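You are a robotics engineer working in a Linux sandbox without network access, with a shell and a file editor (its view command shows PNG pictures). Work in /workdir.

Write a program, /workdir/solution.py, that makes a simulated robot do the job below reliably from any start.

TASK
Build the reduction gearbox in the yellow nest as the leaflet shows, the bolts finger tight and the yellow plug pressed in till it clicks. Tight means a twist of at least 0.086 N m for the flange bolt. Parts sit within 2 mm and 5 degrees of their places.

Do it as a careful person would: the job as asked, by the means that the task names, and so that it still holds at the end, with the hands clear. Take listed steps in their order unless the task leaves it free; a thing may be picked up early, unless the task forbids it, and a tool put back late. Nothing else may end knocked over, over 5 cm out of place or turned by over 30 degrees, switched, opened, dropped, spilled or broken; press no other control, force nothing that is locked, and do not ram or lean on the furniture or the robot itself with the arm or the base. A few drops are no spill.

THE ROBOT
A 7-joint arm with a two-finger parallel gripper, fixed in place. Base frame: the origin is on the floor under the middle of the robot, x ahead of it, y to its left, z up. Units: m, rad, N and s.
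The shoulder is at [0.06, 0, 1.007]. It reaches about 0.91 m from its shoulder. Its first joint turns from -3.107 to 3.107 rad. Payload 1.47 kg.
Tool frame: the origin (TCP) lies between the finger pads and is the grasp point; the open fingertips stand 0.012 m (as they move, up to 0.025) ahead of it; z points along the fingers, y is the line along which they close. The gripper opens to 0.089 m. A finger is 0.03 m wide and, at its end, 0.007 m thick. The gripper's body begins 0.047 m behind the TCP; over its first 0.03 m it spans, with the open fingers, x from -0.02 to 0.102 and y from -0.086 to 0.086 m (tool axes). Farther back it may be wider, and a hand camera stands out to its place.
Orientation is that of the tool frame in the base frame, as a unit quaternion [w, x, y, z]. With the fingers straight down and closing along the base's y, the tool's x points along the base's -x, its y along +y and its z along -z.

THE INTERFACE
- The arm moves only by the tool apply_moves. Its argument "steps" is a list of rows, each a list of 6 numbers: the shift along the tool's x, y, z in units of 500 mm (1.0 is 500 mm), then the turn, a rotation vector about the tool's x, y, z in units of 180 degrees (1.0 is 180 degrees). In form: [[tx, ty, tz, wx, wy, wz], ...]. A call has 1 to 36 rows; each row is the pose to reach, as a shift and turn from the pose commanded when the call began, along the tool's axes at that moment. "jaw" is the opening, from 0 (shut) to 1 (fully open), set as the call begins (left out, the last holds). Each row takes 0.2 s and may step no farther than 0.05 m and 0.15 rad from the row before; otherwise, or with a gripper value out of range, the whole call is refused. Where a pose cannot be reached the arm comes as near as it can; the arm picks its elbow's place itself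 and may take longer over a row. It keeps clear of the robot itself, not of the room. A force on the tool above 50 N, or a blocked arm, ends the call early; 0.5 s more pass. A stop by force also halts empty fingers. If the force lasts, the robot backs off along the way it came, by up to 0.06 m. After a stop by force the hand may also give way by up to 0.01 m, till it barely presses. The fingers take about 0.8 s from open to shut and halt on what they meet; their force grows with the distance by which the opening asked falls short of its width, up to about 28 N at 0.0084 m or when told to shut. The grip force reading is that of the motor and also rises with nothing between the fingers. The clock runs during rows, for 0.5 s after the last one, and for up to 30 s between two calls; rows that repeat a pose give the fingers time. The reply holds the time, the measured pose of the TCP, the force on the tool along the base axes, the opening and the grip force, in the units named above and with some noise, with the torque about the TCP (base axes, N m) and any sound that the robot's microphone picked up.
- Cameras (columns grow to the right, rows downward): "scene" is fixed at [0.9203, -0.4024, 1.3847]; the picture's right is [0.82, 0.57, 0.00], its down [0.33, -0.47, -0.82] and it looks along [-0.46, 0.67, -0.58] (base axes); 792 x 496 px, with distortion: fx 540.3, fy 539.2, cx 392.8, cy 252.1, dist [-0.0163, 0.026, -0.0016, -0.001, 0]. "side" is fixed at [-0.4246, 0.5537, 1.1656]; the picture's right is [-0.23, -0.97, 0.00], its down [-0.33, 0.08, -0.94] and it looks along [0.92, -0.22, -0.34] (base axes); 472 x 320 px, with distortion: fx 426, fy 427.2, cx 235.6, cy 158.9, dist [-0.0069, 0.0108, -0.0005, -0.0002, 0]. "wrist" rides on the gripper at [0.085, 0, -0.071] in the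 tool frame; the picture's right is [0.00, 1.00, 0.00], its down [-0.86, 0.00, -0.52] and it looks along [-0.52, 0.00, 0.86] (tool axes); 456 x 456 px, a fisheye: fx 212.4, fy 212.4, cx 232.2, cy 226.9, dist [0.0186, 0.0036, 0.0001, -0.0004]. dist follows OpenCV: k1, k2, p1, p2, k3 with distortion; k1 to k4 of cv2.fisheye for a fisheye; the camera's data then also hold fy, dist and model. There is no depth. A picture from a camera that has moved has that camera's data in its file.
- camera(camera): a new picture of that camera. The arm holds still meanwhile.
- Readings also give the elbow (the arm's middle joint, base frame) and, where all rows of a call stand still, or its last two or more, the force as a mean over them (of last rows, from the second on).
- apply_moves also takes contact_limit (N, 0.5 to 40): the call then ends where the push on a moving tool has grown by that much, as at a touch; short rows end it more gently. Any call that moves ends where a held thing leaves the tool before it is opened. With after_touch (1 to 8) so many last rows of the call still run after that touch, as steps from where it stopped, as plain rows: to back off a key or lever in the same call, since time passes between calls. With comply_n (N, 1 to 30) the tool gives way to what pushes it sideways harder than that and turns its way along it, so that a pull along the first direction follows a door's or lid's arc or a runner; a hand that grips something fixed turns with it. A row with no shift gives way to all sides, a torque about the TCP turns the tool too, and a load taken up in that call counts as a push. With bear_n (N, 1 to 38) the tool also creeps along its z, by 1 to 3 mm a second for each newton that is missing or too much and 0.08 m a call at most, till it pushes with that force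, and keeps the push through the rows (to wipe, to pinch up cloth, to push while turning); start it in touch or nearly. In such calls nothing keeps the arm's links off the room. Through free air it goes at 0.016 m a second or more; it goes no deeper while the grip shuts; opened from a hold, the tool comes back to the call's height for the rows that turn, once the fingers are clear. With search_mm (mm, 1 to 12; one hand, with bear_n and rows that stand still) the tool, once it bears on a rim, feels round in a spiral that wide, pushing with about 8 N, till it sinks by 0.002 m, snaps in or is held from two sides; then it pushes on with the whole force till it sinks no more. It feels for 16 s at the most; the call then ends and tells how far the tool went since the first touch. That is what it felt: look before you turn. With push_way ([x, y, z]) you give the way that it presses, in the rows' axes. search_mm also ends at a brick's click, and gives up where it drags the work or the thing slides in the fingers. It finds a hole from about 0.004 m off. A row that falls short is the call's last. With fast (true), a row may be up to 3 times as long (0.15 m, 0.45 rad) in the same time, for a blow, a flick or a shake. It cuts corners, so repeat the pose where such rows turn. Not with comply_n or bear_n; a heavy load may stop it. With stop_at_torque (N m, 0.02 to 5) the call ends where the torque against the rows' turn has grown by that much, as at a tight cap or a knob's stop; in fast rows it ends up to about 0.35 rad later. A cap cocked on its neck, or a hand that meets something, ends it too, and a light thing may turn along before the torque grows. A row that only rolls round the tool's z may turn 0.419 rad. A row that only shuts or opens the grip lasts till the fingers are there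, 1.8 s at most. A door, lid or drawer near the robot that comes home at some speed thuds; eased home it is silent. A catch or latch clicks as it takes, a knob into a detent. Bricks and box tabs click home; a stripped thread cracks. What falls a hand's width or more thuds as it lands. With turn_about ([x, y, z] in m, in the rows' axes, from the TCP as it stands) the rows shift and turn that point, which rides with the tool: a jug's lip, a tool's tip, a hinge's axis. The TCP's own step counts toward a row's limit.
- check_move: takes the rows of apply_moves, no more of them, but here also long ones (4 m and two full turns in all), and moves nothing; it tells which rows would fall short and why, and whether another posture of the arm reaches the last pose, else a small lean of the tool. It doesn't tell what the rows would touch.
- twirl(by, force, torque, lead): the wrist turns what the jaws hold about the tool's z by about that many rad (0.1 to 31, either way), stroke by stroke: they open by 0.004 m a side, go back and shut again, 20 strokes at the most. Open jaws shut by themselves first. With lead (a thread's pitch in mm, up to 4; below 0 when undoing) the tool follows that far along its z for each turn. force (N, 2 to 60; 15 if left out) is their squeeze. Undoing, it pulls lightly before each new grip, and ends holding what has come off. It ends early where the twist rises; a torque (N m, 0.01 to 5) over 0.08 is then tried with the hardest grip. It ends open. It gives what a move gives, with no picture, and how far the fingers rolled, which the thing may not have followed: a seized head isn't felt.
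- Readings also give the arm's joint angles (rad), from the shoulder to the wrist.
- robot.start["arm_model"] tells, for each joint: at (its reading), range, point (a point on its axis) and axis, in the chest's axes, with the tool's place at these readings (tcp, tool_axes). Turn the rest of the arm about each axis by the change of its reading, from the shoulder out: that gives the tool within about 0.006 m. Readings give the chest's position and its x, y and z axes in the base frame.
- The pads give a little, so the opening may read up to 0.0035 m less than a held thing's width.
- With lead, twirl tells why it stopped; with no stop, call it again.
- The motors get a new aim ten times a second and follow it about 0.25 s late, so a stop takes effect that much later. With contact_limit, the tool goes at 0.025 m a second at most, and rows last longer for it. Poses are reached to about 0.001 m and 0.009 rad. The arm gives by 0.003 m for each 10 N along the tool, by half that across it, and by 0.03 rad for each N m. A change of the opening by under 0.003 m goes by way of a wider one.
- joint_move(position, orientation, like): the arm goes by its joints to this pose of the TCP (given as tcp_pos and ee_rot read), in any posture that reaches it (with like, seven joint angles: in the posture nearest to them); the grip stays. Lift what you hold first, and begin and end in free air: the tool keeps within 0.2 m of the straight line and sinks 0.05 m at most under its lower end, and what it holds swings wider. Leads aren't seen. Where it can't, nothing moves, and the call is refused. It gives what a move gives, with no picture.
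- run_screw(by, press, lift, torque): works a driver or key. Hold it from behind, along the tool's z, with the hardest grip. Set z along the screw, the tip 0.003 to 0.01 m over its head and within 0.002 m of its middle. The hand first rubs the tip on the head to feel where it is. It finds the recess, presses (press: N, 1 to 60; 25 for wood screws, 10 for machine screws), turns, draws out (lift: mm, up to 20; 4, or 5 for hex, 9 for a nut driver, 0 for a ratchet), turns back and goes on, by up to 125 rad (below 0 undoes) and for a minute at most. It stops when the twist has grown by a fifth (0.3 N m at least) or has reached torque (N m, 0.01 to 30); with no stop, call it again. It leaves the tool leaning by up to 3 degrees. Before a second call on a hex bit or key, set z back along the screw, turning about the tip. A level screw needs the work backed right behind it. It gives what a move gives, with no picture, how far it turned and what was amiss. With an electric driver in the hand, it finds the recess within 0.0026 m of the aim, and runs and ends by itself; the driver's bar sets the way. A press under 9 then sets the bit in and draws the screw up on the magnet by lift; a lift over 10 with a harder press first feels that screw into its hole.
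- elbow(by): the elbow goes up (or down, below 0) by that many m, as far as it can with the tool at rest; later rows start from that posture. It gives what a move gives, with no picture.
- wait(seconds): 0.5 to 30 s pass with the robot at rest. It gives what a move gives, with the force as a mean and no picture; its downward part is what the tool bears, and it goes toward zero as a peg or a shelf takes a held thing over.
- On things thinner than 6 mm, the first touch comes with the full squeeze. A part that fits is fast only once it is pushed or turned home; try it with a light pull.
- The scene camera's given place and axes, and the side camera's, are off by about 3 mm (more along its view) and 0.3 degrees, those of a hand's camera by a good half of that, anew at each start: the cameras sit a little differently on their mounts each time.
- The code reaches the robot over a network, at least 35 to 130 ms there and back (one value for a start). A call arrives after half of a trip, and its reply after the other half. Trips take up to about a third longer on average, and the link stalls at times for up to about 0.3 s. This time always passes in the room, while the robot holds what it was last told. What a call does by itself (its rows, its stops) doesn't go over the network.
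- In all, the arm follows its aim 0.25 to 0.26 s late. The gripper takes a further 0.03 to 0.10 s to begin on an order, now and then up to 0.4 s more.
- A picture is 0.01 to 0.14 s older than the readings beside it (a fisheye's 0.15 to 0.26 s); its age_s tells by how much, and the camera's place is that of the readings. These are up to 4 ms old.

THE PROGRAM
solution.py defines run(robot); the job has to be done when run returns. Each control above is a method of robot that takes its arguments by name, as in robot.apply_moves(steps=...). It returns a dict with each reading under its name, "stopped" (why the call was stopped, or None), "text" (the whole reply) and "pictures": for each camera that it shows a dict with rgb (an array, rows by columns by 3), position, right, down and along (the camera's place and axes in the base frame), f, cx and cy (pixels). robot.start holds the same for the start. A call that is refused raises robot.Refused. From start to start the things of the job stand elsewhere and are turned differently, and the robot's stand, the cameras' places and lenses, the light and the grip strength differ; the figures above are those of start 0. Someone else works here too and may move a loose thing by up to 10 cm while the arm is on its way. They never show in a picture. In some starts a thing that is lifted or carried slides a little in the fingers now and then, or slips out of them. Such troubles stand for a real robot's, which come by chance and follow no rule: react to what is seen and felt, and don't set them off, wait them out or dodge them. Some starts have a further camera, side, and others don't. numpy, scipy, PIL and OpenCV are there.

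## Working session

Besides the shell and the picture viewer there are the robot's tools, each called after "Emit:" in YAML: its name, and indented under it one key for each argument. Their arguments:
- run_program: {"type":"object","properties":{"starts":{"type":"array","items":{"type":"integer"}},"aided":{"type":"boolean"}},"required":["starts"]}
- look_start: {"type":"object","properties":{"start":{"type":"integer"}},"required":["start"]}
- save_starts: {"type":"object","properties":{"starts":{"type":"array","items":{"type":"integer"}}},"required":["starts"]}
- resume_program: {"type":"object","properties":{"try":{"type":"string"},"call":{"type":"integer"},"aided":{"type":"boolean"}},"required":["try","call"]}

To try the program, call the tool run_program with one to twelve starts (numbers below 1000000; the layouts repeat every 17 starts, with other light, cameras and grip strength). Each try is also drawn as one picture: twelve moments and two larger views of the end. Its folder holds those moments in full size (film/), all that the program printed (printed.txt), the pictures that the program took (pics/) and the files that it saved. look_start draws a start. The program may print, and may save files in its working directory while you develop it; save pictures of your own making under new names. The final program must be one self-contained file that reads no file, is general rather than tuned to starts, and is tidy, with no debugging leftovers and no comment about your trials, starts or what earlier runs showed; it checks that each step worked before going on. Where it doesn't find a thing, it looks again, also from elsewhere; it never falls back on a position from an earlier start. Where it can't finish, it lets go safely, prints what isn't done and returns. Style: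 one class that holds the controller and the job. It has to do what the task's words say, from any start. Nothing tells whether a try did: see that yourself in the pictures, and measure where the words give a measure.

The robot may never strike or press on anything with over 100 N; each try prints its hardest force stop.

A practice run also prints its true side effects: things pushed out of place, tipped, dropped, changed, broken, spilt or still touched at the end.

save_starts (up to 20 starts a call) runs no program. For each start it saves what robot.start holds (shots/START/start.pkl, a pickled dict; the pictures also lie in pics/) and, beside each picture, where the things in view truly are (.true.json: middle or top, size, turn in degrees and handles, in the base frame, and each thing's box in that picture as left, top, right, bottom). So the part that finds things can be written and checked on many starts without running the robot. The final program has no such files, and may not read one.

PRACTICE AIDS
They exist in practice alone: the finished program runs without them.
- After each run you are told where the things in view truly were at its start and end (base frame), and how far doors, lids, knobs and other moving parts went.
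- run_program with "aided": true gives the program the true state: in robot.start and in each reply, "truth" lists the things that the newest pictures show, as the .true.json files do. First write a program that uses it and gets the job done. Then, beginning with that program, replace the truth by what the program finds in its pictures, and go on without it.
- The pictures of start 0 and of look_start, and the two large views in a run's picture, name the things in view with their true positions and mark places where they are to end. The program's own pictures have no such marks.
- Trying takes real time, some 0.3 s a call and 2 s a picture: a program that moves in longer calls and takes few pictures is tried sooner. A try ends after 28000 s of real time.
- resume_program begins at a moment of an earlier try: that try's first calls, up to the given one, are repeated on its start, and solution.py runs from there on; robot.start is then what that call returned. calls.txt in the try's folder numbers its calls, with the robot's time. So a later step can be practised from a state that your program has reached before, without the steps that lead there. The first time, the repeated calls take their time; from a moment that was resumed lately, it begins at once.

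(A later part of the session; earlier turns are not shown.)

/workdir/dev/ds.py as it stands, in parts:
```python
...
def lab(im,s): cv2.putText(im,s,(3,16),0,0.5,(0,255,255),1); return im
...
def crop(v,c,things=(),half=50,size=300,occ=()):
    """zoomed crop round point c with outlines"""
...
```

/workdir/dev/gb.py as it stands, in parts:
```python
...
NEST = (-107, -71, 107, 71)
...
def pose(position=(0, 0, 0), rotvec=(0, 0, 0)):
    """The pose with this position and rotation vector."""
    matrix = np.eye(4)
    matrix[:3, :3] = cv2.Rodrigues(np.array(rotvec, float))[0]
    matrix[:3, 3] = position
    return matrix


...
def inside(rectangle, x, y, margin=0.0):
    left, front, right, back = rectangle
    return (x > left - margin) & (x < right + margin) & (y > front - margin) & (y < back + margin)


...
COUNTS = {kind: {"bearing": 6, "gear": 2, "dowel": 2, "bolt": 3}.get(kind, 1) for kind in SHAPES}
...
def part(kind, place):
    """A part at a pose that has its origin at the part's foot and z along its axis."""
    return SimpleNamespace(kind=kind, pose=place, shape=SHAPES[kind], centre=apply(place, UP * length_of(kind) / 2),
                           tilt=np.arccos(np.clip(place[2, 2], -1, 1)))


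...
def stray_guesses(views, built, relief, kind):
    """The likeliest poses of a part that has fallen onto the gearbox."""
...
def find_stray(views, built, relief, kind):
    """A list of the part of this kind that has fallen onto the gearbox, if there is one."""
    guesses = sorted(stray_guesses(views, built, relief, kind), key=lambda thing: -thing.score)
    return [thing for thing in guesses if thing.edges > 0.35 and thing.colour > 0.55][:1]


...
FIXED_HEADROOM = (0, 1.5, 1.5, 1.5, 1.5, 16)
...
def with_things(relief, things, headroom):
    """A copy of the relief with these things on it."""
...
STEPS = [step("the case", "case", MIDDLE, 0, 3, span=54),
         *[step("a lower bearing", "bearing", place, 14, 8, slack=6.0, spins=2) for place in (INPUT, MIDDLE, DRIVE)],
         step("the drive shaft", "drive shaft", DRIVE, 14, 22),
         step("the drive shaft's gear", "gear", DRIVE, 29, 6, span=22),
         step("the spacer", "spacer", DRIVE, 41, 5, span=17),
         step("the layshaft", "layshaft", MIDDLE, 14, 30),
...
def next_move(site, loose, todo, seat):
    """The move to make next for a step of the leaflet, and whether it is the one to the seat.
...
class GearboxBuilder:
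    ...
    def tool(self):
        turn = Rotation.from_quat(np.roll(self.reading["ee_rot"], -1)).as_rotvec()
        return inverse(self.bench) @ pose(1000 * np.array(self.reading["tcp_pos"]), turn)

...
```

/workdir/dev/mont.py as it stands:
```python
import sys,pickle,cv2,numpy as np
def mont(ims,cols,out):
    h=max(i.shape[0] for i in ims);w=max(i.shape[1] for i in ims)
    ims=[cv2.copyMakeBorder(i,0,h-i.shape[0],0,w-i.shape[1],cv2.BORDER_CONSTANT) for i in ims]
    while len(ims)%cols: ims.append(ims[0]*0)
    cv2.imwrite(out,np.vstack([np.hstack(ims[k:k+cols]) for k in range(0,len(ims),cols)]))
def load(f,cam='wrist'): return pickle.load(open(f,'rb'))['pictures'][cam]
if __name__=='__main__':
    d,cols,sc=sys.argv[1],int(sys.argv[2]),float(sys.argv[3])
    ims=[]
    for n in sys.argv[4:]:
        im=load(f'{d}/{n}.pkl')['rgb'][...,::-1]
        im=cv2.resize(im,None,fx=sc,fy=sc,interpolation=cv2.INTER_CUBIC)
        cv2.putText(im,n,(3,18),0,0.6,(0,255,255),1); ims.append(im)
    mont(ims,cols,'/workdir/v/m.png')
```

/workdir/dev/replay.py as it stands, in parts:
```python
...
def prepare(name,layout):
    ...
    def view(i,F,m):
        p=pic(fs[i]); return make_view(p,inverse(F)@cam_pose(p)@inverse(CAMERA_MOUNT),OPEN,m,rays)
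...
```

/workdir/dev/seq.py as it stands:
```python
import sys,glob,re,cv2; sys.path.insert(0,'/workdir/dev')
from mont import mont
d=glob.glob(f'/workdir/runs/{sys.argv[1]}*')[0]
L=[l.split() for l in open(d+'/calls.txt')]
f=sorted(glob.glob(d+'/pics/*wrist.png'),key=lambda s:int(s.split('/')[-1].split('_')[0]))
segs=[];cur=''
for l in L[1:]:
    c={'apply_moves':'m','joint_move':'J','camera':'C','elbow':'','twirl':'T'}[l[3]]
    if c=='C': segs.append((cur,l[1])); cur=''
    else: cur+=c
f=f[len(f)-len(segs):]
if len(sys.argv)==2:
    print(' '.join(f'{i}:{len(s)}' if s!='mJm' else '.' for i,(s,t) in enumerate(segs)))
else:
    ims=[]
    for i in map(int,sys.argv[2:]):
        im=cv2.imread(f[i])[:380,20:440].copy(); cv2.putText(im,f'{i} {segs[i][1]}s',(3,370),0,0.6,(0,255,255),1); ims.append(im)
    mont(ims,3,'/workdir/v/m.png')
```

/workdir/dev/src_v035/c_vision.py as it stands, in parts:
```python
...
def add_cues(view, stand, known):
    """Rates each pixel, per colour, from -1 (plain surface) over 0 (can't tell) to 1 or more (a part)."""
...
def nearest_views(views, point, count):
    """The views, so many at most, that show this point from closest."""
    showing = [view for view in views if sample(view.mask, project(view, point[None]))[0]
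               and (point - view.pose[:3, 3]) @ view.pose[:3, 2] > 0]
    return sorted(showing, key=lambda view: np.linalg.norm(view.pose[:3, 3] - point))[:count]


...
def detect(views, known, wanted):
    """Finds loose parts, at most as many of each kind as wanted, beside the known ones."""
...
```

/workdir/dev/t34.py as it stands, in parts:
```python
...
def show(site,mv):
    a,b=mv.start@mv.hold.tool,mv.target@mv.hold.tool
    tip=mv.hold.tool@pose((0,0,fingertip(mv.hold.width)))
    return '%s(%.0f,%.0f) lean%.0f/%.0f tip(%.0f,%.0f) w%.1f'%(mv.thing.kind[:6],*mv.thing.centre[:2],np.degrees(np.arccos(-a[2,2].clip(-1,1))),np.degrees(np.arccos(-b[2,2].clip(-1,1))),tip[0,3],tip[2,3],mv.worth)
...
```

View /workdir/runs/035_start333/film.png

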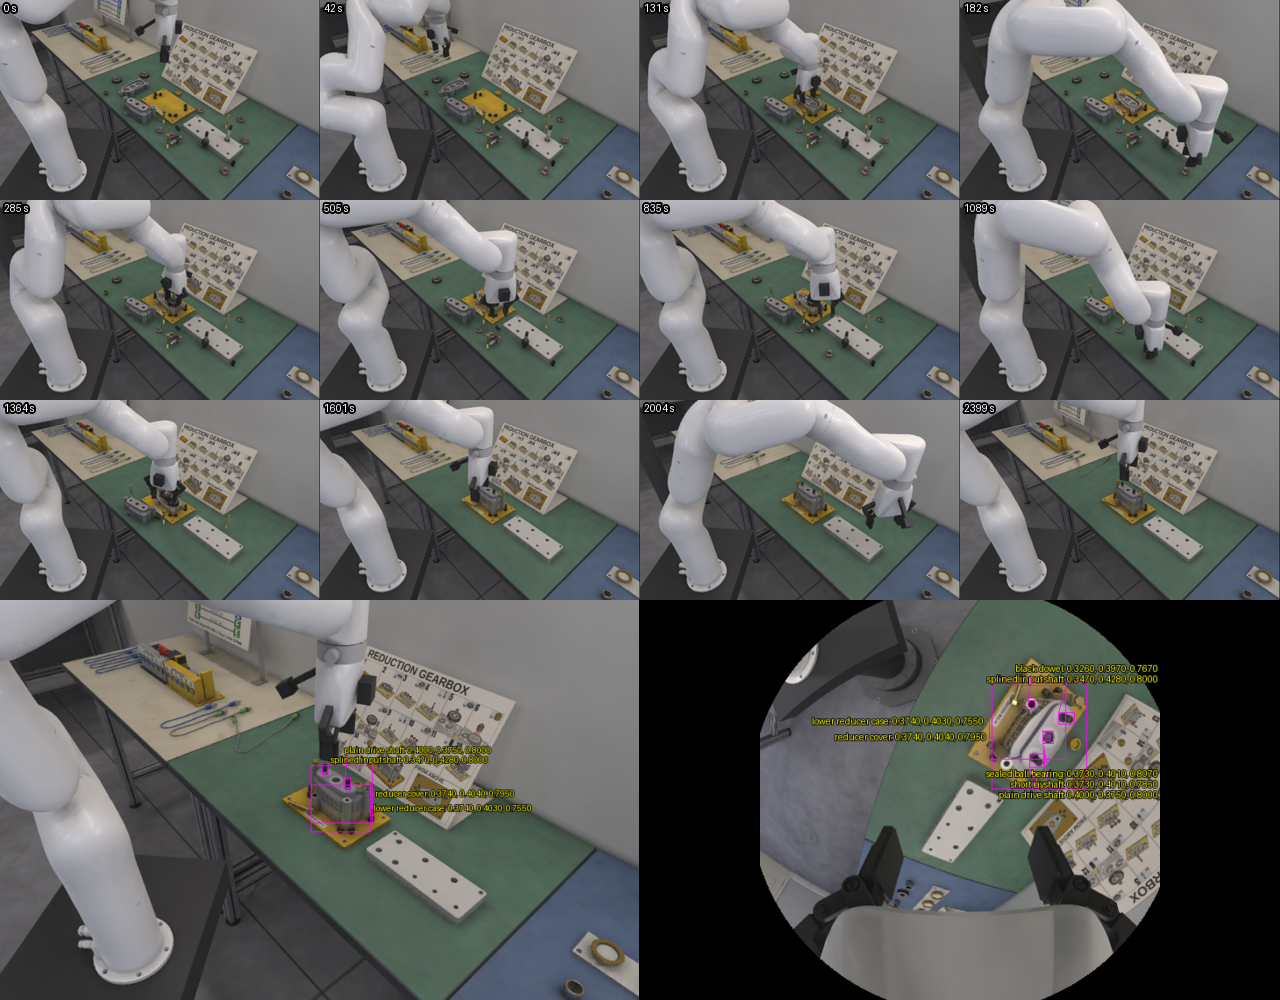

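```bash
cd /workdir; python3 dev/seq.py 035_start333; python3 dev/seq.py 035_start351
```

```text
. . . . . . . . . . . . . 13:7 14:9 15:11 16:8 17:11 . 19:11 . 21:11 . 23:11 . 25:14 26:8 27:8 . . . . . . . . . . . 39:4 40:10 . 42:10 43:3 44:15 . . . . . . . . . . . . 57:11 . 59:8 . . . . . . . . . . . 71:4 72:10 73:5 . . . . . . . . . . . . 86:10 . 88:11 . 90:11 . 92:11 . 94:11 . 96:11 97:4 98:12 99:4 100:11 . 102:11 . 104:10 . 106:8 . . . . . . . . . . . 118:4 119:10 . 121:11 . 123:11 . 125:11 . 127:12 . 129:11 . 131:7 132:9 . . . . . . . . . . . . 145:5 . . . . . . . . . . . 157:5 . . . . . . . . . . . 169:4 170:7 . . . . . . . . . . . 182:5 . . . . . . . . . . . 194:5 . . . . . . . . . . . 206:5 . . . . . . . . . . . 218:5 . . . . . . . . . . .
. . . . . . . . . . . . 12:4 13:8 . . . . . . . . . . . 25:4 26:11 . 28:11 29:8 30:11 31:8 32:7 33:8 34:8 . . . . . . . . 43:4 44:5 . 46:4 47:10 . 49:11 . 51:7 52:8 . . . . . . . . . . . . 65:10 . 67:11 68:10 69:14 . . . . . . . . . . . 81:5 . . . . . . . . 90:4 91:5 . 93:5 . . . . . . . . . . . 105:5 . . . . . . . . . . . 117:5 . . . . . . . . 126:4 127:5 . 129:4 130:4 . . . . . . . . . . .
```

```bash
cd /workdir && python3 dev/seq.py 035_start333 130 131 132 169 149 150
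```

```text
(no output)
```

View /workdir/v/m.png

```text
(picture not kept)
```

```bash
cd /workdir && sed -n '/^def add_cues/,/^def probes_for/p' src/c_vision.py | head -70; sed -n '/^def resting_poses/,/^def stray_guesses/p' src/c_vision.py
```

```text
def add_cues(view, stand, known):
    """Rates each pixel, per colour, from -1 (plain surface) over 0 (can't tell) to 1 or more (a part)."""
    logs = np.log(cv2.GaussianBlur(view.lens["rgb"].astype(np.float32), (0, 0), 0.5) + 6)
    tint, light = logs[..., ::2] - logs[..., 1:2], logs.mean(2)
    usable = (view.mask > 0) & (covered_by(view, FIXTURES, 1) == 0)
    bare = usable & (covered_by(view, known, 2) == 0)
    odd, level, rated = np.zeros_like(light), np.zeros_like(light), np.zeros_like(usable)
    balance, table_light = np.zeros(2, np.float32), np.median(light[usable])
    surfaces, label = backgrounds(view, stand)
    for index, mask in enumerate(surfaces):
        if (mask & bare).sum() < 100:
            continue
        usual_tint, usual_light = np.median(tint[mask & bare], 0), np.median(light[mask & bare])
        tolerance = 0.65 if index == 1 else 0.03 + 0.26 * np.linalg.norm(usual_tint)      # the nest glares
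        odd[mask] = np.linalg.norm(tint[mask] - usual_tint, axis=1) / tolerance
        level[mask] = light[mask] - usual_light
        rated |= mask & usable
        if index == 0:
            balance, table_light = (usual_tint - TABLE_TINT).astype(np.float32), usual_light
    plain = (rated & bare & (odd < 0.6) & (abs(level) < 0.45)).astype(np.float32)
    level -= cv2.blur(level * plain, (41, 41)) / (cv2.blur(plain, (41, 41)) + 0.02)
    level[surfaces[2]] *= 1.8                                 # the plate is very even
    level[label], odd[label] = 0.7 * level[label].clip(None, 0), 0
    presence = (2 * ramp(np.sqrt(odd ** 2 + (level / 0.33) ** 2), 0.45, 1.45) - 1) * rated
    red, blue = np.moveaxis(tint - balance, 2, 0)
    dark, golden = ramp(np.minimum(level, light - table_light), -0.3, -0.8), ramp(blue, -0.22, -0.38)
    ruddy = ramp(red, 0.12, 0.24) * (1 - golden)
    steel = 1 - (0.9 * golden * (1 - dark) + 0.6 * ruddy) * ~surfaces[1]           # steel mirrors the nest
    likeness = [steel, 1.4 * dark - 0.1, 0.3 + 0.9 * golden, 1.6 * ramp(blue, -0.45, -0.85) - 0.1,
                0.3 + 1.7 * ruddy, steel]
    view.cues = np.stack([np.where(presence > 0, presence * like, presence) for like in likeness]
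                         + [0 * presence, presence]).astype(np.float32)


def without(view, things):
    """The view with all evidence of these things taken out."""
    keep = covered_by(view, things, 2) == 0
    if keep[view.mask > 0].all():
        return view
    return SimpleNamespace(**{**vars(view), "cues": view.cues * keep, "edges": view.edges * keep[..., None]})


def in_sight(view, points):
    """Which of the points neither the nest nor the plate hides."""
    eye, visible = view.pose[:3, 3], np.ones(len(points), bool)
    for slab, top in ((NEST, NEST_TOP), (PLATE, PLATE_TOP)):
        x, y, _ = (points + (eye - points) * (top - points[:, 2:]) / (eye[2] - points[:, 2:])).T
        visible &= (points[:, 2] > top - 1) | ~inside(slab, x, y)
    return visible


def outline(view, thing, occluders):
    """The visible edges of the thing, as points and the short strokes that they stand for."""
    eye = apply(inverse(thing.pose), view.pose[:3, 3])
    spacing = 3.0 if thing.kind in CASTINGS else 2.0
    points, strokes, owners = [], [], []
    for index, (x, y, radius, bottom, top, _) in enumerate(thing.shape):
        around = ring(int(2 * np.pi * radius / spacing))
        for z in (bottom, top):
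            points.append((x, y, z) + radius * around)
            strokes.append(spacing * np.cross(UP, around))
        towards = eye[:2] - (x, y)
        heights = np.arange(bottom + spacing / 2, top, spacing)[:, None]
        for side in (-1, 1):
            angle = bearing_of(towards) + side * np.arccos(min(1, radius / np.hypot(*towards)))
            points.append((x + radius * np.cos(angle), y + radius * np.sin(angle), 0) + heights * UP)
            strokes.append(spacing * UP + 0 * heights)
        owners += [index] * (2 * len(around) + 2 * len(heights))
    points, strokes, owner = np.vstack(points), np.vstack(strokes), thing.shape[owners]
    x, y, radius, bottom, top, colour = thing.shape.T
def resting_poses(kind):
    """The ways a part may rest at the origin of a level surface."""
    if kind in CASTINGS:
        return [turned((0, 0, 0), yaw) for yaw in np.radians(np.arange(0, 360, 10))]
    poses = [np.eye(4)]
    if kind == "drive shaft":
        poses.append(pose((0, 0, -11.7)))                     # in its hole in the plate
    if kind.endswith("shaft"):
        poses.append(pose((0, 0, 12)))                        # on top of a flat part
    if kind in ("plug", "bolt"):
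        poses.append(pose((0, 0, length_of(kind)), (np.pi, 0, 0)))
    if kind in ON_ITS_SIDE:
        poses += [turned((0, 0, 0), yaw) @ on_its_side(kind) for yaw in np.radians(np.arange(0, 360, 15))]
    return poses


def templates(kind):
    """Resting poses, with points inside the part in each, their colours, and its volume."""
    random = np.random.default_rng(0)
    x, y, radius, bottom, top, colour = SHAPES[kind].T
    low, high = np.array([(x - radius).min(), (y - radius).min(), 0]), \
        np.array([(x + radius).max(), (y + radius).max(), top.max()])
    points = random.uniform(low, high, (1500, 3))
    within = (np.hypot(points[:, :1] - x, points[:, 1:2] - y) < radius) & (points[:, 2:] > bottom) \
        & (points[:, 2:] < top)
    colours = colour[(within * np.arange(len(x))).argmax(1)].astype(int)
    solid = np.flatnonzero(within.any(1) & (colours != HOLE))
    chosen = solid[:120 if kind in CASTINGS else 60]
    poses = resting_poses(kind)
    return poses, np.array([apply(place, points[chosen]) for place in poses]), colours[chosen], \
        np.prod(high - low) * len(solid) / len(points)


TEMPLATES = {kind: templates(kind) for kind in SHAPES}


def occupancy(views, points, channels):
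    """How strongly the views agree that these points lie inside something, for each channel of cues."""
    total, weight = 0.0, 0.5
    for view in views:
        pixels = project(view, points)
        nearness = np.minimum(2, 280.0 ** 2 / ((points - view.pose[:3, 3].astype(np.float32)) ** 2).sum(-1))
        cues = np.stack([sample(view.cues[channel], pixels) for channel in [-1, *channels]])
        total = total + nearness * (cues[1:] + 0.5 * cues[1:].clip(None, 0))
        weight = weight + nearness * abs(cues[0])
    return total / weight


def guesses(views, spot, kinds, step):
    """For each kind, its likeliest upright and other resting poses that would cover the spot."""
    rise = 5.0
    span = int(max(map(extent_of, kinds), default=0) * 2 / step) + 8
    line = np.arange(-span, span + 1) * step
    z, y, x = np.meshgrid(np.arange(2.5, 100, rise), line + spot[1], line + spot[0], indexing="ij")
    volume = occupancy(views, np.stack([x, y, z], -1).astype(np.float32), [*range(RED + 1)])[[*range(RED + 1), STEEL]]
    found = []
    for kind in kinds:
        poses, points, colours, size = TEMPLATES[kind]
        near = int(extent_of(kind) / step) + 2
        rows, columns = np.mgrid[-near:near + 1, -near:near + 1].reshape(2, -1)
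        seeds = np.column_stack([spot[0] + columns * step, spot[1] + rows * step, 0 * rows])
        seeds[:, 2] = support_height(seeds[:, 0], seeds[:, 1])
        rated = []
        for place, inner in zip(poses, points):
            cells = np.round(inner[:, :2] / step).astype(int)
            covering = np.ones((2 * span + 1,) * 2, np.uint8)
            covering[span - cells[:, 1], span - cells[:, 0]] = 0
            covering = cv2.distanceTransform(covering, cv2.DIST_L2, 3)[span + rows, span + columns] * step < 10
            layers = ((seeds[covering, 2:] + inner[:, 2]) / rise).astype(int).clip(0, len(z) - 1)
            means = volume[colours, layers, span + rows[covering, None] + cells[:, 1],
                           span + columns[covering, None] + cells[:, 0]].mean(1)
            east, north, _ = seeds[covering][means >= means.max() - 0.02].mean(0)
            thing = part(kind, pose((east, north, support_height(east, north))) @ place)
            thing.score = size * means.max().clip(0) ** 2
            if means.max() > 0.12:
                rated.append(thing)
        distinct = []
        for thing in sorted(rated, key=lambda thing: (thing.tilt > 0.1, -thing.score)):
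            if all(np.linalg.norm(rotvec_of(inverse(thing.pose) @ other.pose)) > 0.8
                   or thing.tilt + other.tilt < 0.1 and kind not in CASTINGS for other in distinct) \
                    and sum(other.tilt > 0.1 or kind in CASTINGS for other in distinct) < 2 + (kind in CASTINGS):
                distinct.append(thing)
        found += distinct
    return found


def freedom(thing, shift):
    """How a resting part may be off from where it was thought to be."""
    upright = abs(thing.pose[2, 2]) > 0.9 and thing.kind not in CASTINGS
    return shift, shift, 0, 0, 0, 0 if upright else 1.5 * shift / extent_of(thing.kind)


def unexplained(views):
    """A map of the bench that is high where something stands on it, with its x and y."""
    x, y = np.meshgrid(np.arange(TABLE[0] - 60, TABLE[2] + 60, 3.0), np.arange(TABLE[1], TABLE[3], 3.0))
    points = np.array([np.dstack([x, y, support_height(x, y) + z]) for z in (6, 17)], np.float32)
    strength = cv2.GaussianBlur(occupancy(views, points, [-1])[0].max(0).clip(0), (0, 0), 2.0)
    return (strength + cv2.GaussianBlur(strength, (0, 0), 6.0)) * np.where(abs(x) > TABLE[2] + 15, 0.25, 1), x, y


def merit(thing):
    return thing.edges + 0.3 * min(thing.colour, 1)


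def identify(views, spot, kinds):
    """The part that best explains what the views show at the spot, or None."""
    rivals = guesses(views, spot, [kind for kind in kinds if kind in CASTINGS], 6.0) \
        + guesses(views, spot, [kind for kind in kinds if kind not in CASTINGS], 3.0)
    rivals.sort(key=lambda thing: -thing.score * (3 if thing.tilt < 0.1 else 1))
    for count, shown, shift in ((10, 3, 2.5), (3, 5, 1.0)):
        rivals = [fit(views[:shown], thing, freedom(thing, shift), passes=1) for thing in rivals[:count]]
        rivals.sort(key=lambda thing: -thing.score)
    if not rivals or rivals[0].score < 200:
        return None
    best = rivals[0]
    if best.edges < 0.4:                                      # it may lean on something
        leaning = fit(views, best, (2, 2, 2, 0.1, 0.1, 0.05), trials=200)
        best = leaning if leaning.score > 1.15 * best.score else best
    return best if best.colour > 0.3 and merit(best) > 0.38 else None


def detect(views, known, wanted):
    """Finds loose parts, at most as many of each kind as wanted, beside the known ones."""
    def short_of(things):
        return [kind for kind in wanted if sum(thing.kind == kind for thing in things) < wanted[kind]]

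    found = []
    for any_number in (True, False):
        bare, barren = [without(view, known + found) for view in views], []
        strength, x, y = unexplained(bare)
        while short_of(found) and len(barren) < 12:
            for spot in barren:
                strength[np.hypot(x - spot[0], y - spot[1]) < 16] = 0
            peak = strength.argmax()
            if strength.flat[peak] < 0.1:
                break
            spot = np.array([x.flat[peak], y.flat[peak], 10])
            near = nearest_views(bare, spot, 5)
            kinds = [kind for kind in wanted if kind in short_of(found)
                     or any_number and wanted[kind] and kind not in CASTINGS]
            thing = identify(near, spot, kinds) if near else None
            if thing is None:
                barren.append(spot)
                continue
            found.append(thing)
            for index, view in enumerate(bare):
                bare[index] = without(view, [thing])
            strength, x, y = unexplained(bare)
        found = [thing for kind in wanted for thing in
                 sorted((thing for thing in found if thing.kind == kind), key=merit, reverse=True)[:wanted[kind]]]
        if not short_of(found):
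            break
    return found


def stray_guesses(views, built, relief, kind):
```

```bash
cd /workdir && cat > dev/t66.py <<'E'
from replay import *
R=prepare('035_start333',10)
case=pose((0,0,12)); built=[part(s.kind,case@s.seat) for s in STEPS[:18]]
R.site.relief=with_things(R.site.bare,built,FIXED_HEADROOM)
wanted={k:c-sum(t.kind==k for t in built) for k,c in COUNTS.items()}
for a in map(int,sys.argv[1:]):
    V=[R.view(i) for i in range(a,a+12)]
    for v in V: add_cues(v,R.stand,built)
    L=detect(V,built,wanted)
    for t in L: print(a,t.kind,t.centre.round(1),'tilt%.0f'%np.degrees(t.tilt),t.pose[:3,2].round(2),'c%.2f e%.2f s%.0f'%(t.colour,t.edges,t.score))
    if a==int(sys.argv[1]):
        pickle.dump((V,R.site,built),open('data/v333.pkl','wb'))
        c=np.array([-40,-58,16.]); N=nearest_views(V,c,12)[:6]; ims=[]
        for v in N:
            ims.append(crop(v,c,[],70,210))
        for v in N:
            w=SimpleNamespace(**vars(v)); w.lens=dict(v.lens); w.lens['rgb']=np.dstack([(127+100*v.cues[k]).clip(0,255) for k in (2,2,-1)]).astype(np.uint8); ims.append(crop(w,c,[],70,210))
        mont(ims,6,'v/m.png')
E
python3 dev/t66.py 132 145 157; grep -n "^def crop" -A10 dev/ds.py; sed -n '/^def probes_for/,/^def resting_poses/p' src/c_vision.py
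```

```text
132 plug [-31.7  98.9   8. ] tilt0 [0. 0. 1.] c1.00 e0.62 s791
132 bolt [-490.5   88.3    6.6] tilt86 [-0.    1.    0.08] c0.43 e0.32 s316
145 plug [-31.5  99.    8. ] tilt0 [0. 0. 1.] c0.86 e0.60 s741
157 plug [-31.7  98.8   8. ] tilt0 [0. 0. 1.] c0.97 e0.59 s915
157 bolt [-491.2   89.3    2.8] tilt86 [-0.02  1.    0.06] c0.41 e0.31 s359
39:def crop(v,c,things=(),half=50,size=300,occ=()):
40-    """zoomed crop round point c with outlines"""
41-    u,w=project(v,np.array([c])); d=np.linalg.norm(c-v.pose[:3,3]); h=half*212/d; s=size/2/h
42-    A=np.array([[s,0,size/2-s*u[0]],[0,s,size/2-s*w[0]]],np.float32); im=cv2.warpAffine(bgr(v),A,(size,size),flags=cv2.INTER_CUBIC)
43-    for k,th in enumerate(things):
44-        p,_=outline(v,th,occ)
45-        if len(p):
46-            for a,b in zip(*project(v,p)): cv2.circle(im,(int((s*a+A[0,2])*8),int((s*b+A[1,2])*8)),6,[(0,0,255),(255,255,0),(255,0,255)][k%3],-1,cv2.LINE_AA,3)
47-    return im
48-def runview(run,n,cues=True):
49-    d=glob.glob(f'/workdir/runs/{run}*')[0]; P=pickle.load(open(f'{d}/views/{n}.pkl','rb'))
def probes_for(view, thing, occluders, coloured):
    """Points on the thing at which to ask the view for edges and for colour."""
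    points, strokes = outline(view, thing, occluders)
    if len(points) < 3:
        return None
    lengths = np.hypot(*np.array(project(view, points + strokes / 2)) - project(view, points - strokes / 2))
    rows, columns, patch, colours, size = silhouette(view, thing, 300)
    colours[~in_sight(view, patch)] = HOLE
    rated = (view.cues[-1, rows, columns] != 0) & (colours != HOLE) if coloured else np.zeros(len(rows), bool)
    return SimpleNamespace(view=view, points=np.vstack([points, patch] if coloured else [points]).astype(np.float32),
                           normals=(edge_normals(view, points, strokes) * lengths[:, None]).astype(np.float32),
                           colours=colours, size=size, area=size * rated.sum(), edge=lengths.sum())


def evidence(probes, motions):
    """For each motion of the probed thing, how many pixels agree in colour and how many in edges."""
    area, edge = np.zeros(len(motions)), np.zeros(len(motions))
    for probe in probes:
        view, count = probe.view, len(probe.normals)
        matrix = (inverse(view.pose) @ motions).astype(np.float32)
        local = matrix[:, :3, :3] @ probe.points.T + matrix[:, :3, 3:]
        u, v = distort(view.lens, local[:, 0], local[:, 1], local[:, 2])
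        edge += sample(view.edges, (u[:, :count], v[:, :count]))[..., :2].reshape(len(u), -1) @ probe.normals.ravel()
        if len(probe.points) > count:
            rows, columns = view.mask.shape
            pixels = u[:, count:], v[:, count:].clip(0, rows - 1) + rows * probe.colours
            area += probe.size * sample(view.cues.reshape(-1, columns), pixels).sum(1)
    return area, edge


def fit(views, thing, spread, axes=None, occluders=(), colour_weight=1.0, trials=60, passes=2):
    """Moves the thing to where the views show it best.

    spread is how far it may be off, as a shift along and a turn about each of the axes.
    The result carries a score, and how well colour and edges agree (1 is fully).
    """
    random = np.random.default_rng(0)
    spread = np.array(spread, float)
    for _ in range(passes):
        probes = list(filter(None, (probes_for(view, thing, occluders, colour_weight > 0) for view in views)))
        pivot = np.eye(4) if axes is None else axes.copy()
        pivot[:3, 3] = thing.centre
        best, deviation = np.zeros(6), spread
        for _ in range(5):
            steps = best + deviation * random.standard_normal((trials, 6)) * (np.arange(trials) > 0)[:, None]
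            motions = np.tile(np.eye(4), (trials, 1, 1))
            motions[:, :3, :3], motions[:, :3, 3] = Rotation.from_rotvec(steps[:, 3:]).as_matrix(), steps[:, :3]
            motions = pivot @ motions @ inverse(pivot)
            area, edge = evidence(probes, motions)
            order = np.argsort(-colour_weight * area - 2 * edge, kind="stable")
            best = steps[order[0]]
            deviation = 0.2 * deviation + 0.8 * np.sqrt(((steps[order[1:7]] - best) ** 2).mean(0))
        thing, spread = moved(thing, motions[order[0]]), spread / 3
    thing.area, thing.edge = sum(probe.area for probe in probes) + 1e-6, sum(probe.edge for probe in probes) + 1e-6
    thing.colour, thing.edges = area[order[0]] / thing.area, edge[order[0]] / thing.edge
    thing.score = colour_weight * thing.area * (thing.colour - 0.25) + 2 * thing.edge * (thing.edges - 0.15)
    return thing


def surface_points(kind, spacing):
    """Points all over a part, with their colours."""
    points, colours = [], []
    for x, y, radius, bottom, top, colour in SHAPES[kind]:
        for z in np.linspace(bottom, top, int((top - bottom) / spacing) + 2):
            for circle in np.arange(radius, 0, -spacing) if z in (bottom, top) else [radius]:
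                points.append((x, y, z) + circle * ring(max(3, int(2 * np.pi * circle / spacing))))
                colours += [colour] * len(points[-1])
    return np.vstack(points), np.array(colours)


@lru_cache(None)
def body_points(kind):
    return surface_points(kind, 8.0 if kind in CASTINGS else 3.0)[0]


def resting_poses(kind):
```

View /workdir/v/m.png

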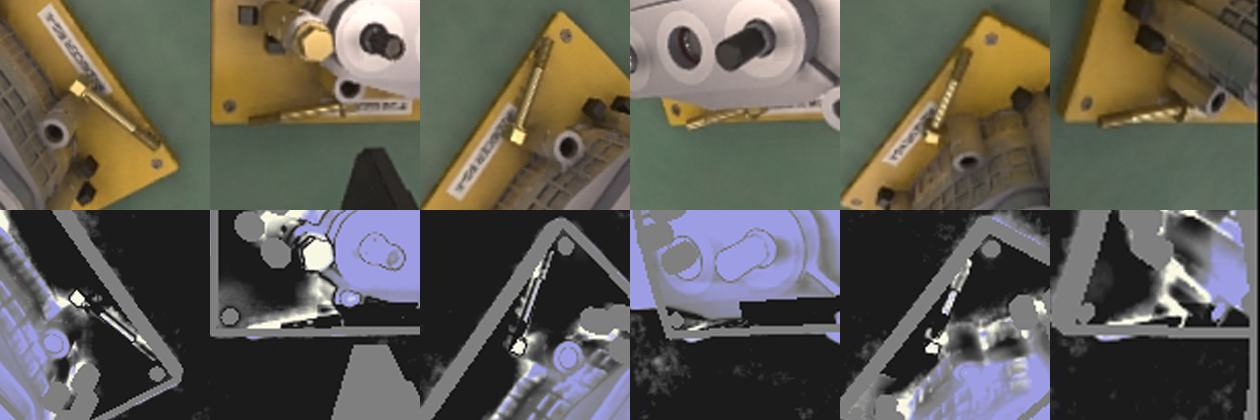

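```bash
cd /workdir && cat > dev/t67.py <<'E'
from replay import *
run,layout=sys.argv[1],int(sys.argv[2]); R=prepare(run,layout); ims=[]
for i in map(int,sys.argv[3:]):
    v=R.view(i); ims.append(lab(crop(v,np.array([15,0,35.]),[],70,250),'%d %s'%(i,v.tool[:3,3].round())))
mont(ims,5,'v/m.png')
E
python3 dev/t67.py 035_start351 11 30 32 33 39 40 47 49 51 58 59 66 67 68 75 76
```

```text
(no output)
```

View /workdir/v/m.png

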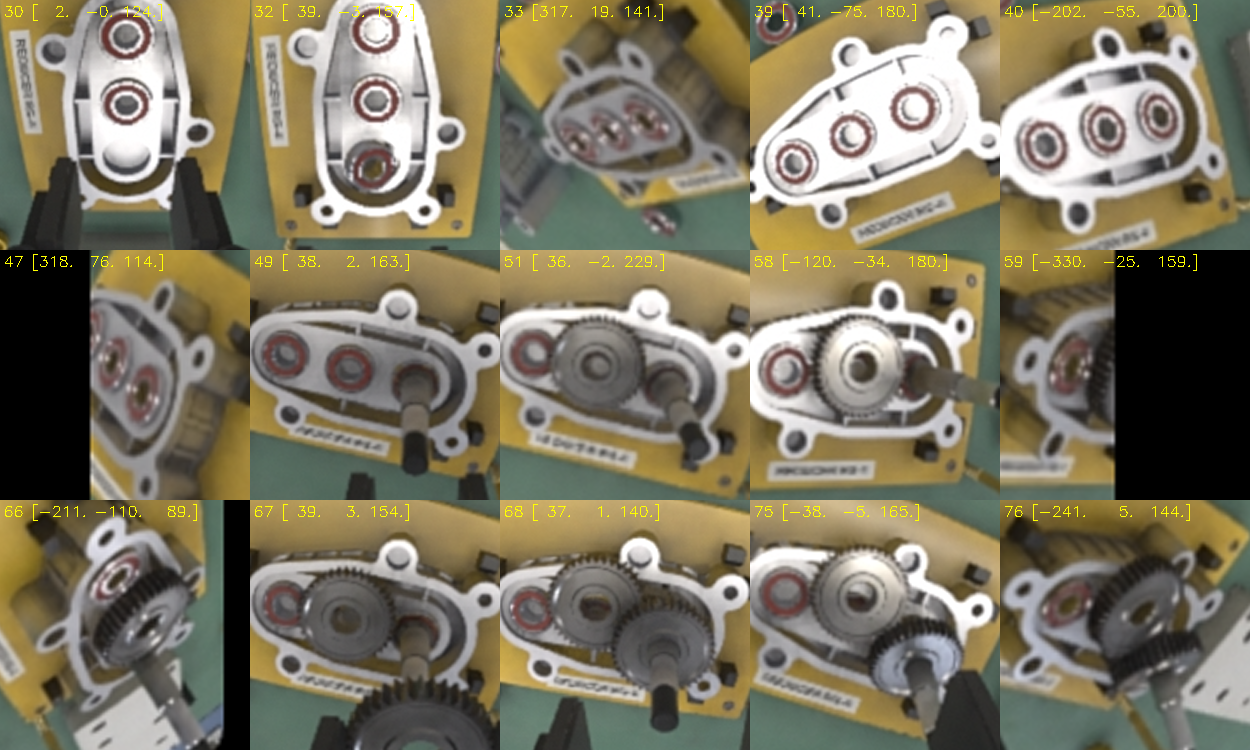

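```bash
cd /workdir && cat > dev/t68.py <<'E'
from replay import *
run,layout,n,kind=sys.argv[1],int(sys.argv[2]),int(sys.argv[3]),sys.argv[4]; R=prepare(run,layout)
case=pose((0,0,12)); built=[part(s.kind,case@s.seat) for s in STEPS[:n]]
R.site.relief=with_things(R.site.bare,built,FIXED_HEADROOM)
wanted={k:c-sum(t.kind==k for t in built) for k,c in COUNTS.items()}
for a in map(int,sys.argv[5:]):
    V=[R.view(i) for i in range(a,a+12)]
    for v in V: add_cues(v,R.stand,built)
    L=detect(V,built,wanted); d=lambda t:print(a,t.kind,t.centre.round(1),'tilt%.0f'%np.degrees(t.tilt),'c%.2f e%.2f s%.0f'%(t.colour,t.edges,t.score))
    for t in L:
        if t.kind==kind or inside(NEST,*t.centre[:2],20): d(t)
    print('strays')
    for t in sorted(stray_guesses(V,built,R.site.relief,kind),key=lambda t:-t.score)[:3]: d(t)
    L+=find_stray(V,built,R.site.relief,kind) if sum(t.kind==kind for t in L)<wanted[kind] else []
    mv,fin=next_move(R.site,L,STEPS[n],case@STEPS[n].seat); print(mv and show(R.site,mv),fin)
    pickle.dump((V,R.site,built,L),open(f'data/v{run[-3:]}_{a}.pkl','wb'))
print([R.view(i).tool[:3,3].round() for i in range(a+12,a+16)])
E
python3 dev/t68.py 035_start351 11 5 gear 52
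```

```text
52 bearing [-91.5 -89.    5.7] tilt0 c1.25 e0.44 s2282
52 bearing [-22.1  86.4   5.7] tilt0 c1.27 e0.37 s1466
52 gear [-340.4  128.6    5.8] tilt0 c1.00 e0.52 s3565
52 bolt [116.7 -64.2  35.5] tilt0 c0.93 e0.42 s1167
strays
52 gear [-6.4  0.9 37.4] tilt31 c0.61 e0.20 s2035
52 gear [ 4.5  4.9 26.3] tilt46 c0.67 e0.24 s1879
52 gear [ 3.4 18.3 10.2] tilt82 c0.74 e0.06 s1511
gear(-340,129) lean20/20 tip(-14,7) w15.2 False
[array([-344.,  133.,   89.]), array([-218., -111.,  100.]), array([-211., -110.,   89.]), array([ 39.,   3., 154.])]
```

```bash
cd /workdir && sed -n '/^def project/,/^def find_nest/p' src/a_base.py | head -90; sed -n '/^def silhouette/,/^def covered_by/p' src/c_vision.py;  sed -n '/^def backgrounds/,/^def add_cues/p' src/c_vision.py; sed -n 1,79p src/b_parts.py | cut -c1-150
```

```text
def project(view, points):
    local = (np.asarray(points, np.float32) - view.pose[:3, 3].astype(np.float32)) \
        @ view.pose[:3, :3].astype(np.float32)
    return distort(view.lens, local[..., 0], local[..., 1], local[..., 2])


def sample(image, pixels):
    """The image at these pixel coordinates, zero outside it."""
    u, v = (np.asarray(p, np.float32) for p in pixels)
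    values = cv2.remap(image, u.reshape(-1, u.shape[-1]), v.reshape(-1, u.shape[-1]), cv2.INTER_LINEAR)
    return values.reshape(u.shape + image.shape[2:])


def fisheye_rays(lens):
    """The direction of each pixel in the camera's frame."""
    rows, columns = lens["rgb"].shape[:2]
    x, y = np.meshgrid((np.arange(columns) - lens["cx"]) / lens["f"], (np.arange(rows) - lens["cy"]) / lens["fy"])
    radius = np.hypot(x, y) + 1e-9
    angles = np.linspace(0, 1.7, 400)
    radii = (distort(lens, np.sin(angles), 0 * angles, np.cos(angles))[0] - lens["cx"]) / lens["f"]
    angle = np.interp(radius, radii, angles)
    return np.dstack([x / radius * np.sin(angle), y / radius * np.sin(angle), np.cos(angle)]).astype(np.float32)


def unobstructed(lens, mount, width):
    """Mask of the wrist picture without its dark corners and the hand."""
    rows, columns = lens["rgb"].shape[:2]
    mask = np.zeros((rows, columns), np.uint8)
    cv2.circle(mask, (round(lens["cx"]), round(lens["cy"])), round(1.05 * lens["f"]), 1, -1)
    camera = SimpleNamespace(lens=lens, pose=mount)
    for x0, x1, y0, y1, z0, z1 in finger_boxes(width) + BODY_BOXES[:1]:
        for side in (-1, 1):
            corners = [(x, side * y, z) for x in (x0, x1) for y in np.linspace(y0, y1, 3) for z in (z0, z1)]
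            outline = cv2.convexHull(np.stack(project(camera, corners), 1))
            cv2.fillConvexPoly(mask, np.round(outline).astype(np.int32), 0)
    mask[round(lens["cy"] + 0.6 * lens["f"]):] = 0
    return cv2.erode(mask, np.ones((5, 5)), borderValue=0)


def edge_field(rgb, mask):
    """Edges as (cos, sin) of twice their normal's angle, scaled to about 1 on their crest."""
    smooth = cv2.GaussianBlur(rgb.astype(np.float32), (0, 0), 0.6)
    dx, dy = cv2.Scharr(smooth, -1, 1, 0) / 32, cv2.Scharr(smooth, -1, 0, 1) / 32
    xx, yy, xy = (dx * dx).mean(2), (dy * dy).mean(2), (dx * dy).mean(2)
    strength = np.sqrt(xx + yy)
    scale = mask / ((strength + 1e-3) * (cv2.dilate(strength, np.ones((3, 3))) + 3.0))
    return np.dstack([(xx - yy) * scale, 2 * xy * scale, mask]).astype(np.float32)


def make_view(picture, tool, width, mount, rays):
    mask = unobstructed(picture, mount, width)
    return SimpleNamespace(lens=picture, tool=tool, pose=tool @ mount, rays=rays, mask=mask,
                           edges=edge_field(picture["rgb"], mask), cues=None)


def edge_normals(view, points, tangents):
    """What edge_field holds where the picture has an edge along these tangents."""
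    (u0, v0), (u1, v1) = project(view, points - 0.5 * tangents), project(view, points + 0.5 * tangents)
    angle = 2 * np.arctan2(u1 - u0, v0 - v1)
    return np.stack([np.cos(angle), np.sin(angle)], -1)


def edge_response(view, points, normals):
    return (sample(view.edges, project(view, points))[..., :2] * normals).sum(-1)


# ---------------------------------------------------------------- calibration


def find_nest(picture):
def backgrounds(view, stand):
    """Masks of the plain surfaces (table, nest, plate and the two side tables) and of the nest's label."""
    directions = view.rays @ view.pose[:3, :3].T.astype(np.float32)
    slopes = directions[..., :2] / np.minimum(directions[..., 2:], -1e-3)
    east, north, above = (float(value) for value in view.pose[:3, 3])

    def within(rectangle, *heights):
        return np.any([inside(rectangle, east + slopes[..., 0] * (z - above), north + slopes[..., 1] * (z - above))
                       for z in map(float, heights)], 0)

    left, front, right, back = TABLE
    leaflet = np.any([within((stand[0], stand[1] + z / LEAFLET_SLOPE, *stand[2:]), z)
                      for z in np.arange(0, min(LEAFLET_TOP, above - 1), 12.0).tolist()], 0)
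    plate = within(PLATE, *np.linspace(0, PLATE_TOP, 5))
    nest = within(NEST, *np.linspace(0, NEST_TOP, 4))
    masks = [within(TABLE, 0) & ~plate & ~nest, within(NEST, NEST_TOP) & ~plate, within(PLATE, PLATE_TOP),
             within((left - 200, front, left - 7, back), 0), within((right + 7, front, right + 200, back), 0) & ~plate]
    return [cv2.erode((mask & ~leaflet).astype(np.uint8), disc(2)) > 0 for mask in masks], within(LABEL, NEST_TOP)


def add_cues(view, stand, known):

# ------------------------------------------------------------------ the parts

STEEL, BLACK, BRASS, YELLOW, RED, SHADE, HOLE = range(7)
BOLT_HOLES = [(-70, 0), (68, 30), (68, -30)]
DOWEL_HOLES = [(18, 40), (-30, -36)]


def lathe(*sections):
    """A round part from sections (radius, from, to, colour); later ones show on earlier ones."""
    return [(0, 0, *section) for section in sections]


def posts(places, *section):
    return [(x, y, *section) for x, y in places]


def shell(inset, *section):
    """The pear-shaped outline that case and cover share."""
    return [(x, 0, min(34.0, 34 + 0.24 * x) - inset, *section) for x in np.linspace(-37.5, 37.5, 9)]


# Every part is a union of upright cylinders (x, y, radius, from, to, colour) standing on z = 0.
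SHAPES = {kind: np.array(cylinders, np.float32) for kind, cylinders in {
    "case": shell(0, 0, 26, STEEL) + posts(BOLT_HOLES, 10, 0, 26, STEEL) + posts(DOWEL_HOLES, 9.8, 0, 26, STEEL)
    + shell(5.5, 25, 26, SHADE) + posts(BOLT_HOLES, 3.8, 25, 26, HOLE) + posts(DOWEL_HOLES, 5.8, 25, 26, HOLE),
    "cover": shell(0.7, 0, 43, STEEL) + posts(BOLT_HOLES, 9.5, 0, 54, STEEL) + posts(DOWEL_HOLES, 9.8, 0, 12.4, STEEL)
    + posts([(x, 0) for x in np.linspace(-37.5, 37.5, 9)], 19.4, 43, 54, STEEL)
    + posts(BOLT_HOLES, 4.2, 53, 54, HOLE) + posts([(-37.5, 0), (37.5, 0)], 7, 53, 54, HOLE)
    + lathe((8.8, 53, 54, HOLE)) + posts(DOWEL_HOLES, 5.8, 11.4, 12.4, HOLE),
    "bearing": lathe((14, 0, 11.4, STEEL), (12.1, 0, 11.4, RED), (7.8, 0, 11.4, SHADE), (5.7, 0, 11.4, HOLE)),
    "gear": lathe((24.4, 0, 11.5, STEEL), (7.5, 0, 11.5, HOLE)),
    "spacer": lathe((10.6, 0, 18, BRASS), (7.3, 0, 18, HOLE)),
    "dowel": lathe((5.6, 0.6, 21.2, BLACK)),
    "plug": lathe((9, 0, 6, YELLOW), (12.6, 6, 16, YELLOW), (10, 15, 16, BRASS)),
    "bolt": lathe((3.8, 0, 60.5, BRASS), (8.9, 60.5, 62, BRASS), (6.4, 62, 71, BRASS)),
    "layshaft": lathe((5.7, 0.5, 11, STEEL), (8.3, 11, 32, STEEL), (12.8, 15, 28, STEEL), (7.5, 32, 45, STEEL),
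                      (5.2, 45, 57, STEEL)),
    "input shaft": lathe((5.7, 0.5, 11, STEEL), (8.4, 11, 46, STEEL), (12.8, 31, 43, STEEL), (5.7, 46, 70.5, STEEL),
                         (5.1, 70.5, 87.5, BLACK)),
    "drive shaft": lathe((5.7, 0.5, 12, STEEL), (10.5, 12, 14, STEEL), (7.5, 14, 45, STEEL), (5.6, 45, 71, STEEL),
                         (5.2, 71, 87.5, BLACK)),
}.items()}
COUNTS = {kind: {"bearing": 6, "gear": 2, "dowel": 2, "bolt": 3}.get(kind, 1) for kind in SHAPES}
CASTINGS = ("case", "cover")
# How a part rests on its side: the height of its foot's middle and the slope of its axis. The layshaft
# may lie level or tipped; taken to lie halfway, it stays up when stood on its foot from either.
ON_ITS_SIDE = {"bearing": (14, 0), "spacer": (10.5, 0), "dowel": (6, 0), "plug": (12.5, 0), "bolt": (3.8, 0.078),
               "layshaft": (14.5, -0.1), "input shaft": (11.5, 0), "drive shaft": (11.4, -0.07)}


def length_of(kind):
    return float(SHAPES[kind][:, 4].max())


def radius_of(kind):
    return float((np.hypot(*SHAPES[kind][:, :2].T) + SHAPES[kind][:, 2]).max())


def extent_of(kind):
    return max(radius_of(kind), length_of(kind) / 2)


def on_its_side(kind):
    """The pose of a part that lies at the origin with its top toward x."""
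    height, slope = ON_ITS_SIDE[kind]
    return pose((-length_of(kind) / 2, 0, height), (0, np.pi / 2 - slope, 0))


def part(kind, place):
    """A part at a pose that has its origin at the part's foot and z along its axis."""
    return SimpleNamespace(kind=kind, pose=place, shape=SHAPES[kind], centre=apply(place, UP * length_of(kind) / 2),
                           tilt=np.arccos(np.clip(place[2, 2], -1, 1)))


def moved(thing, motion):
    return part(thing.kind, motion @ thing.pose)
```

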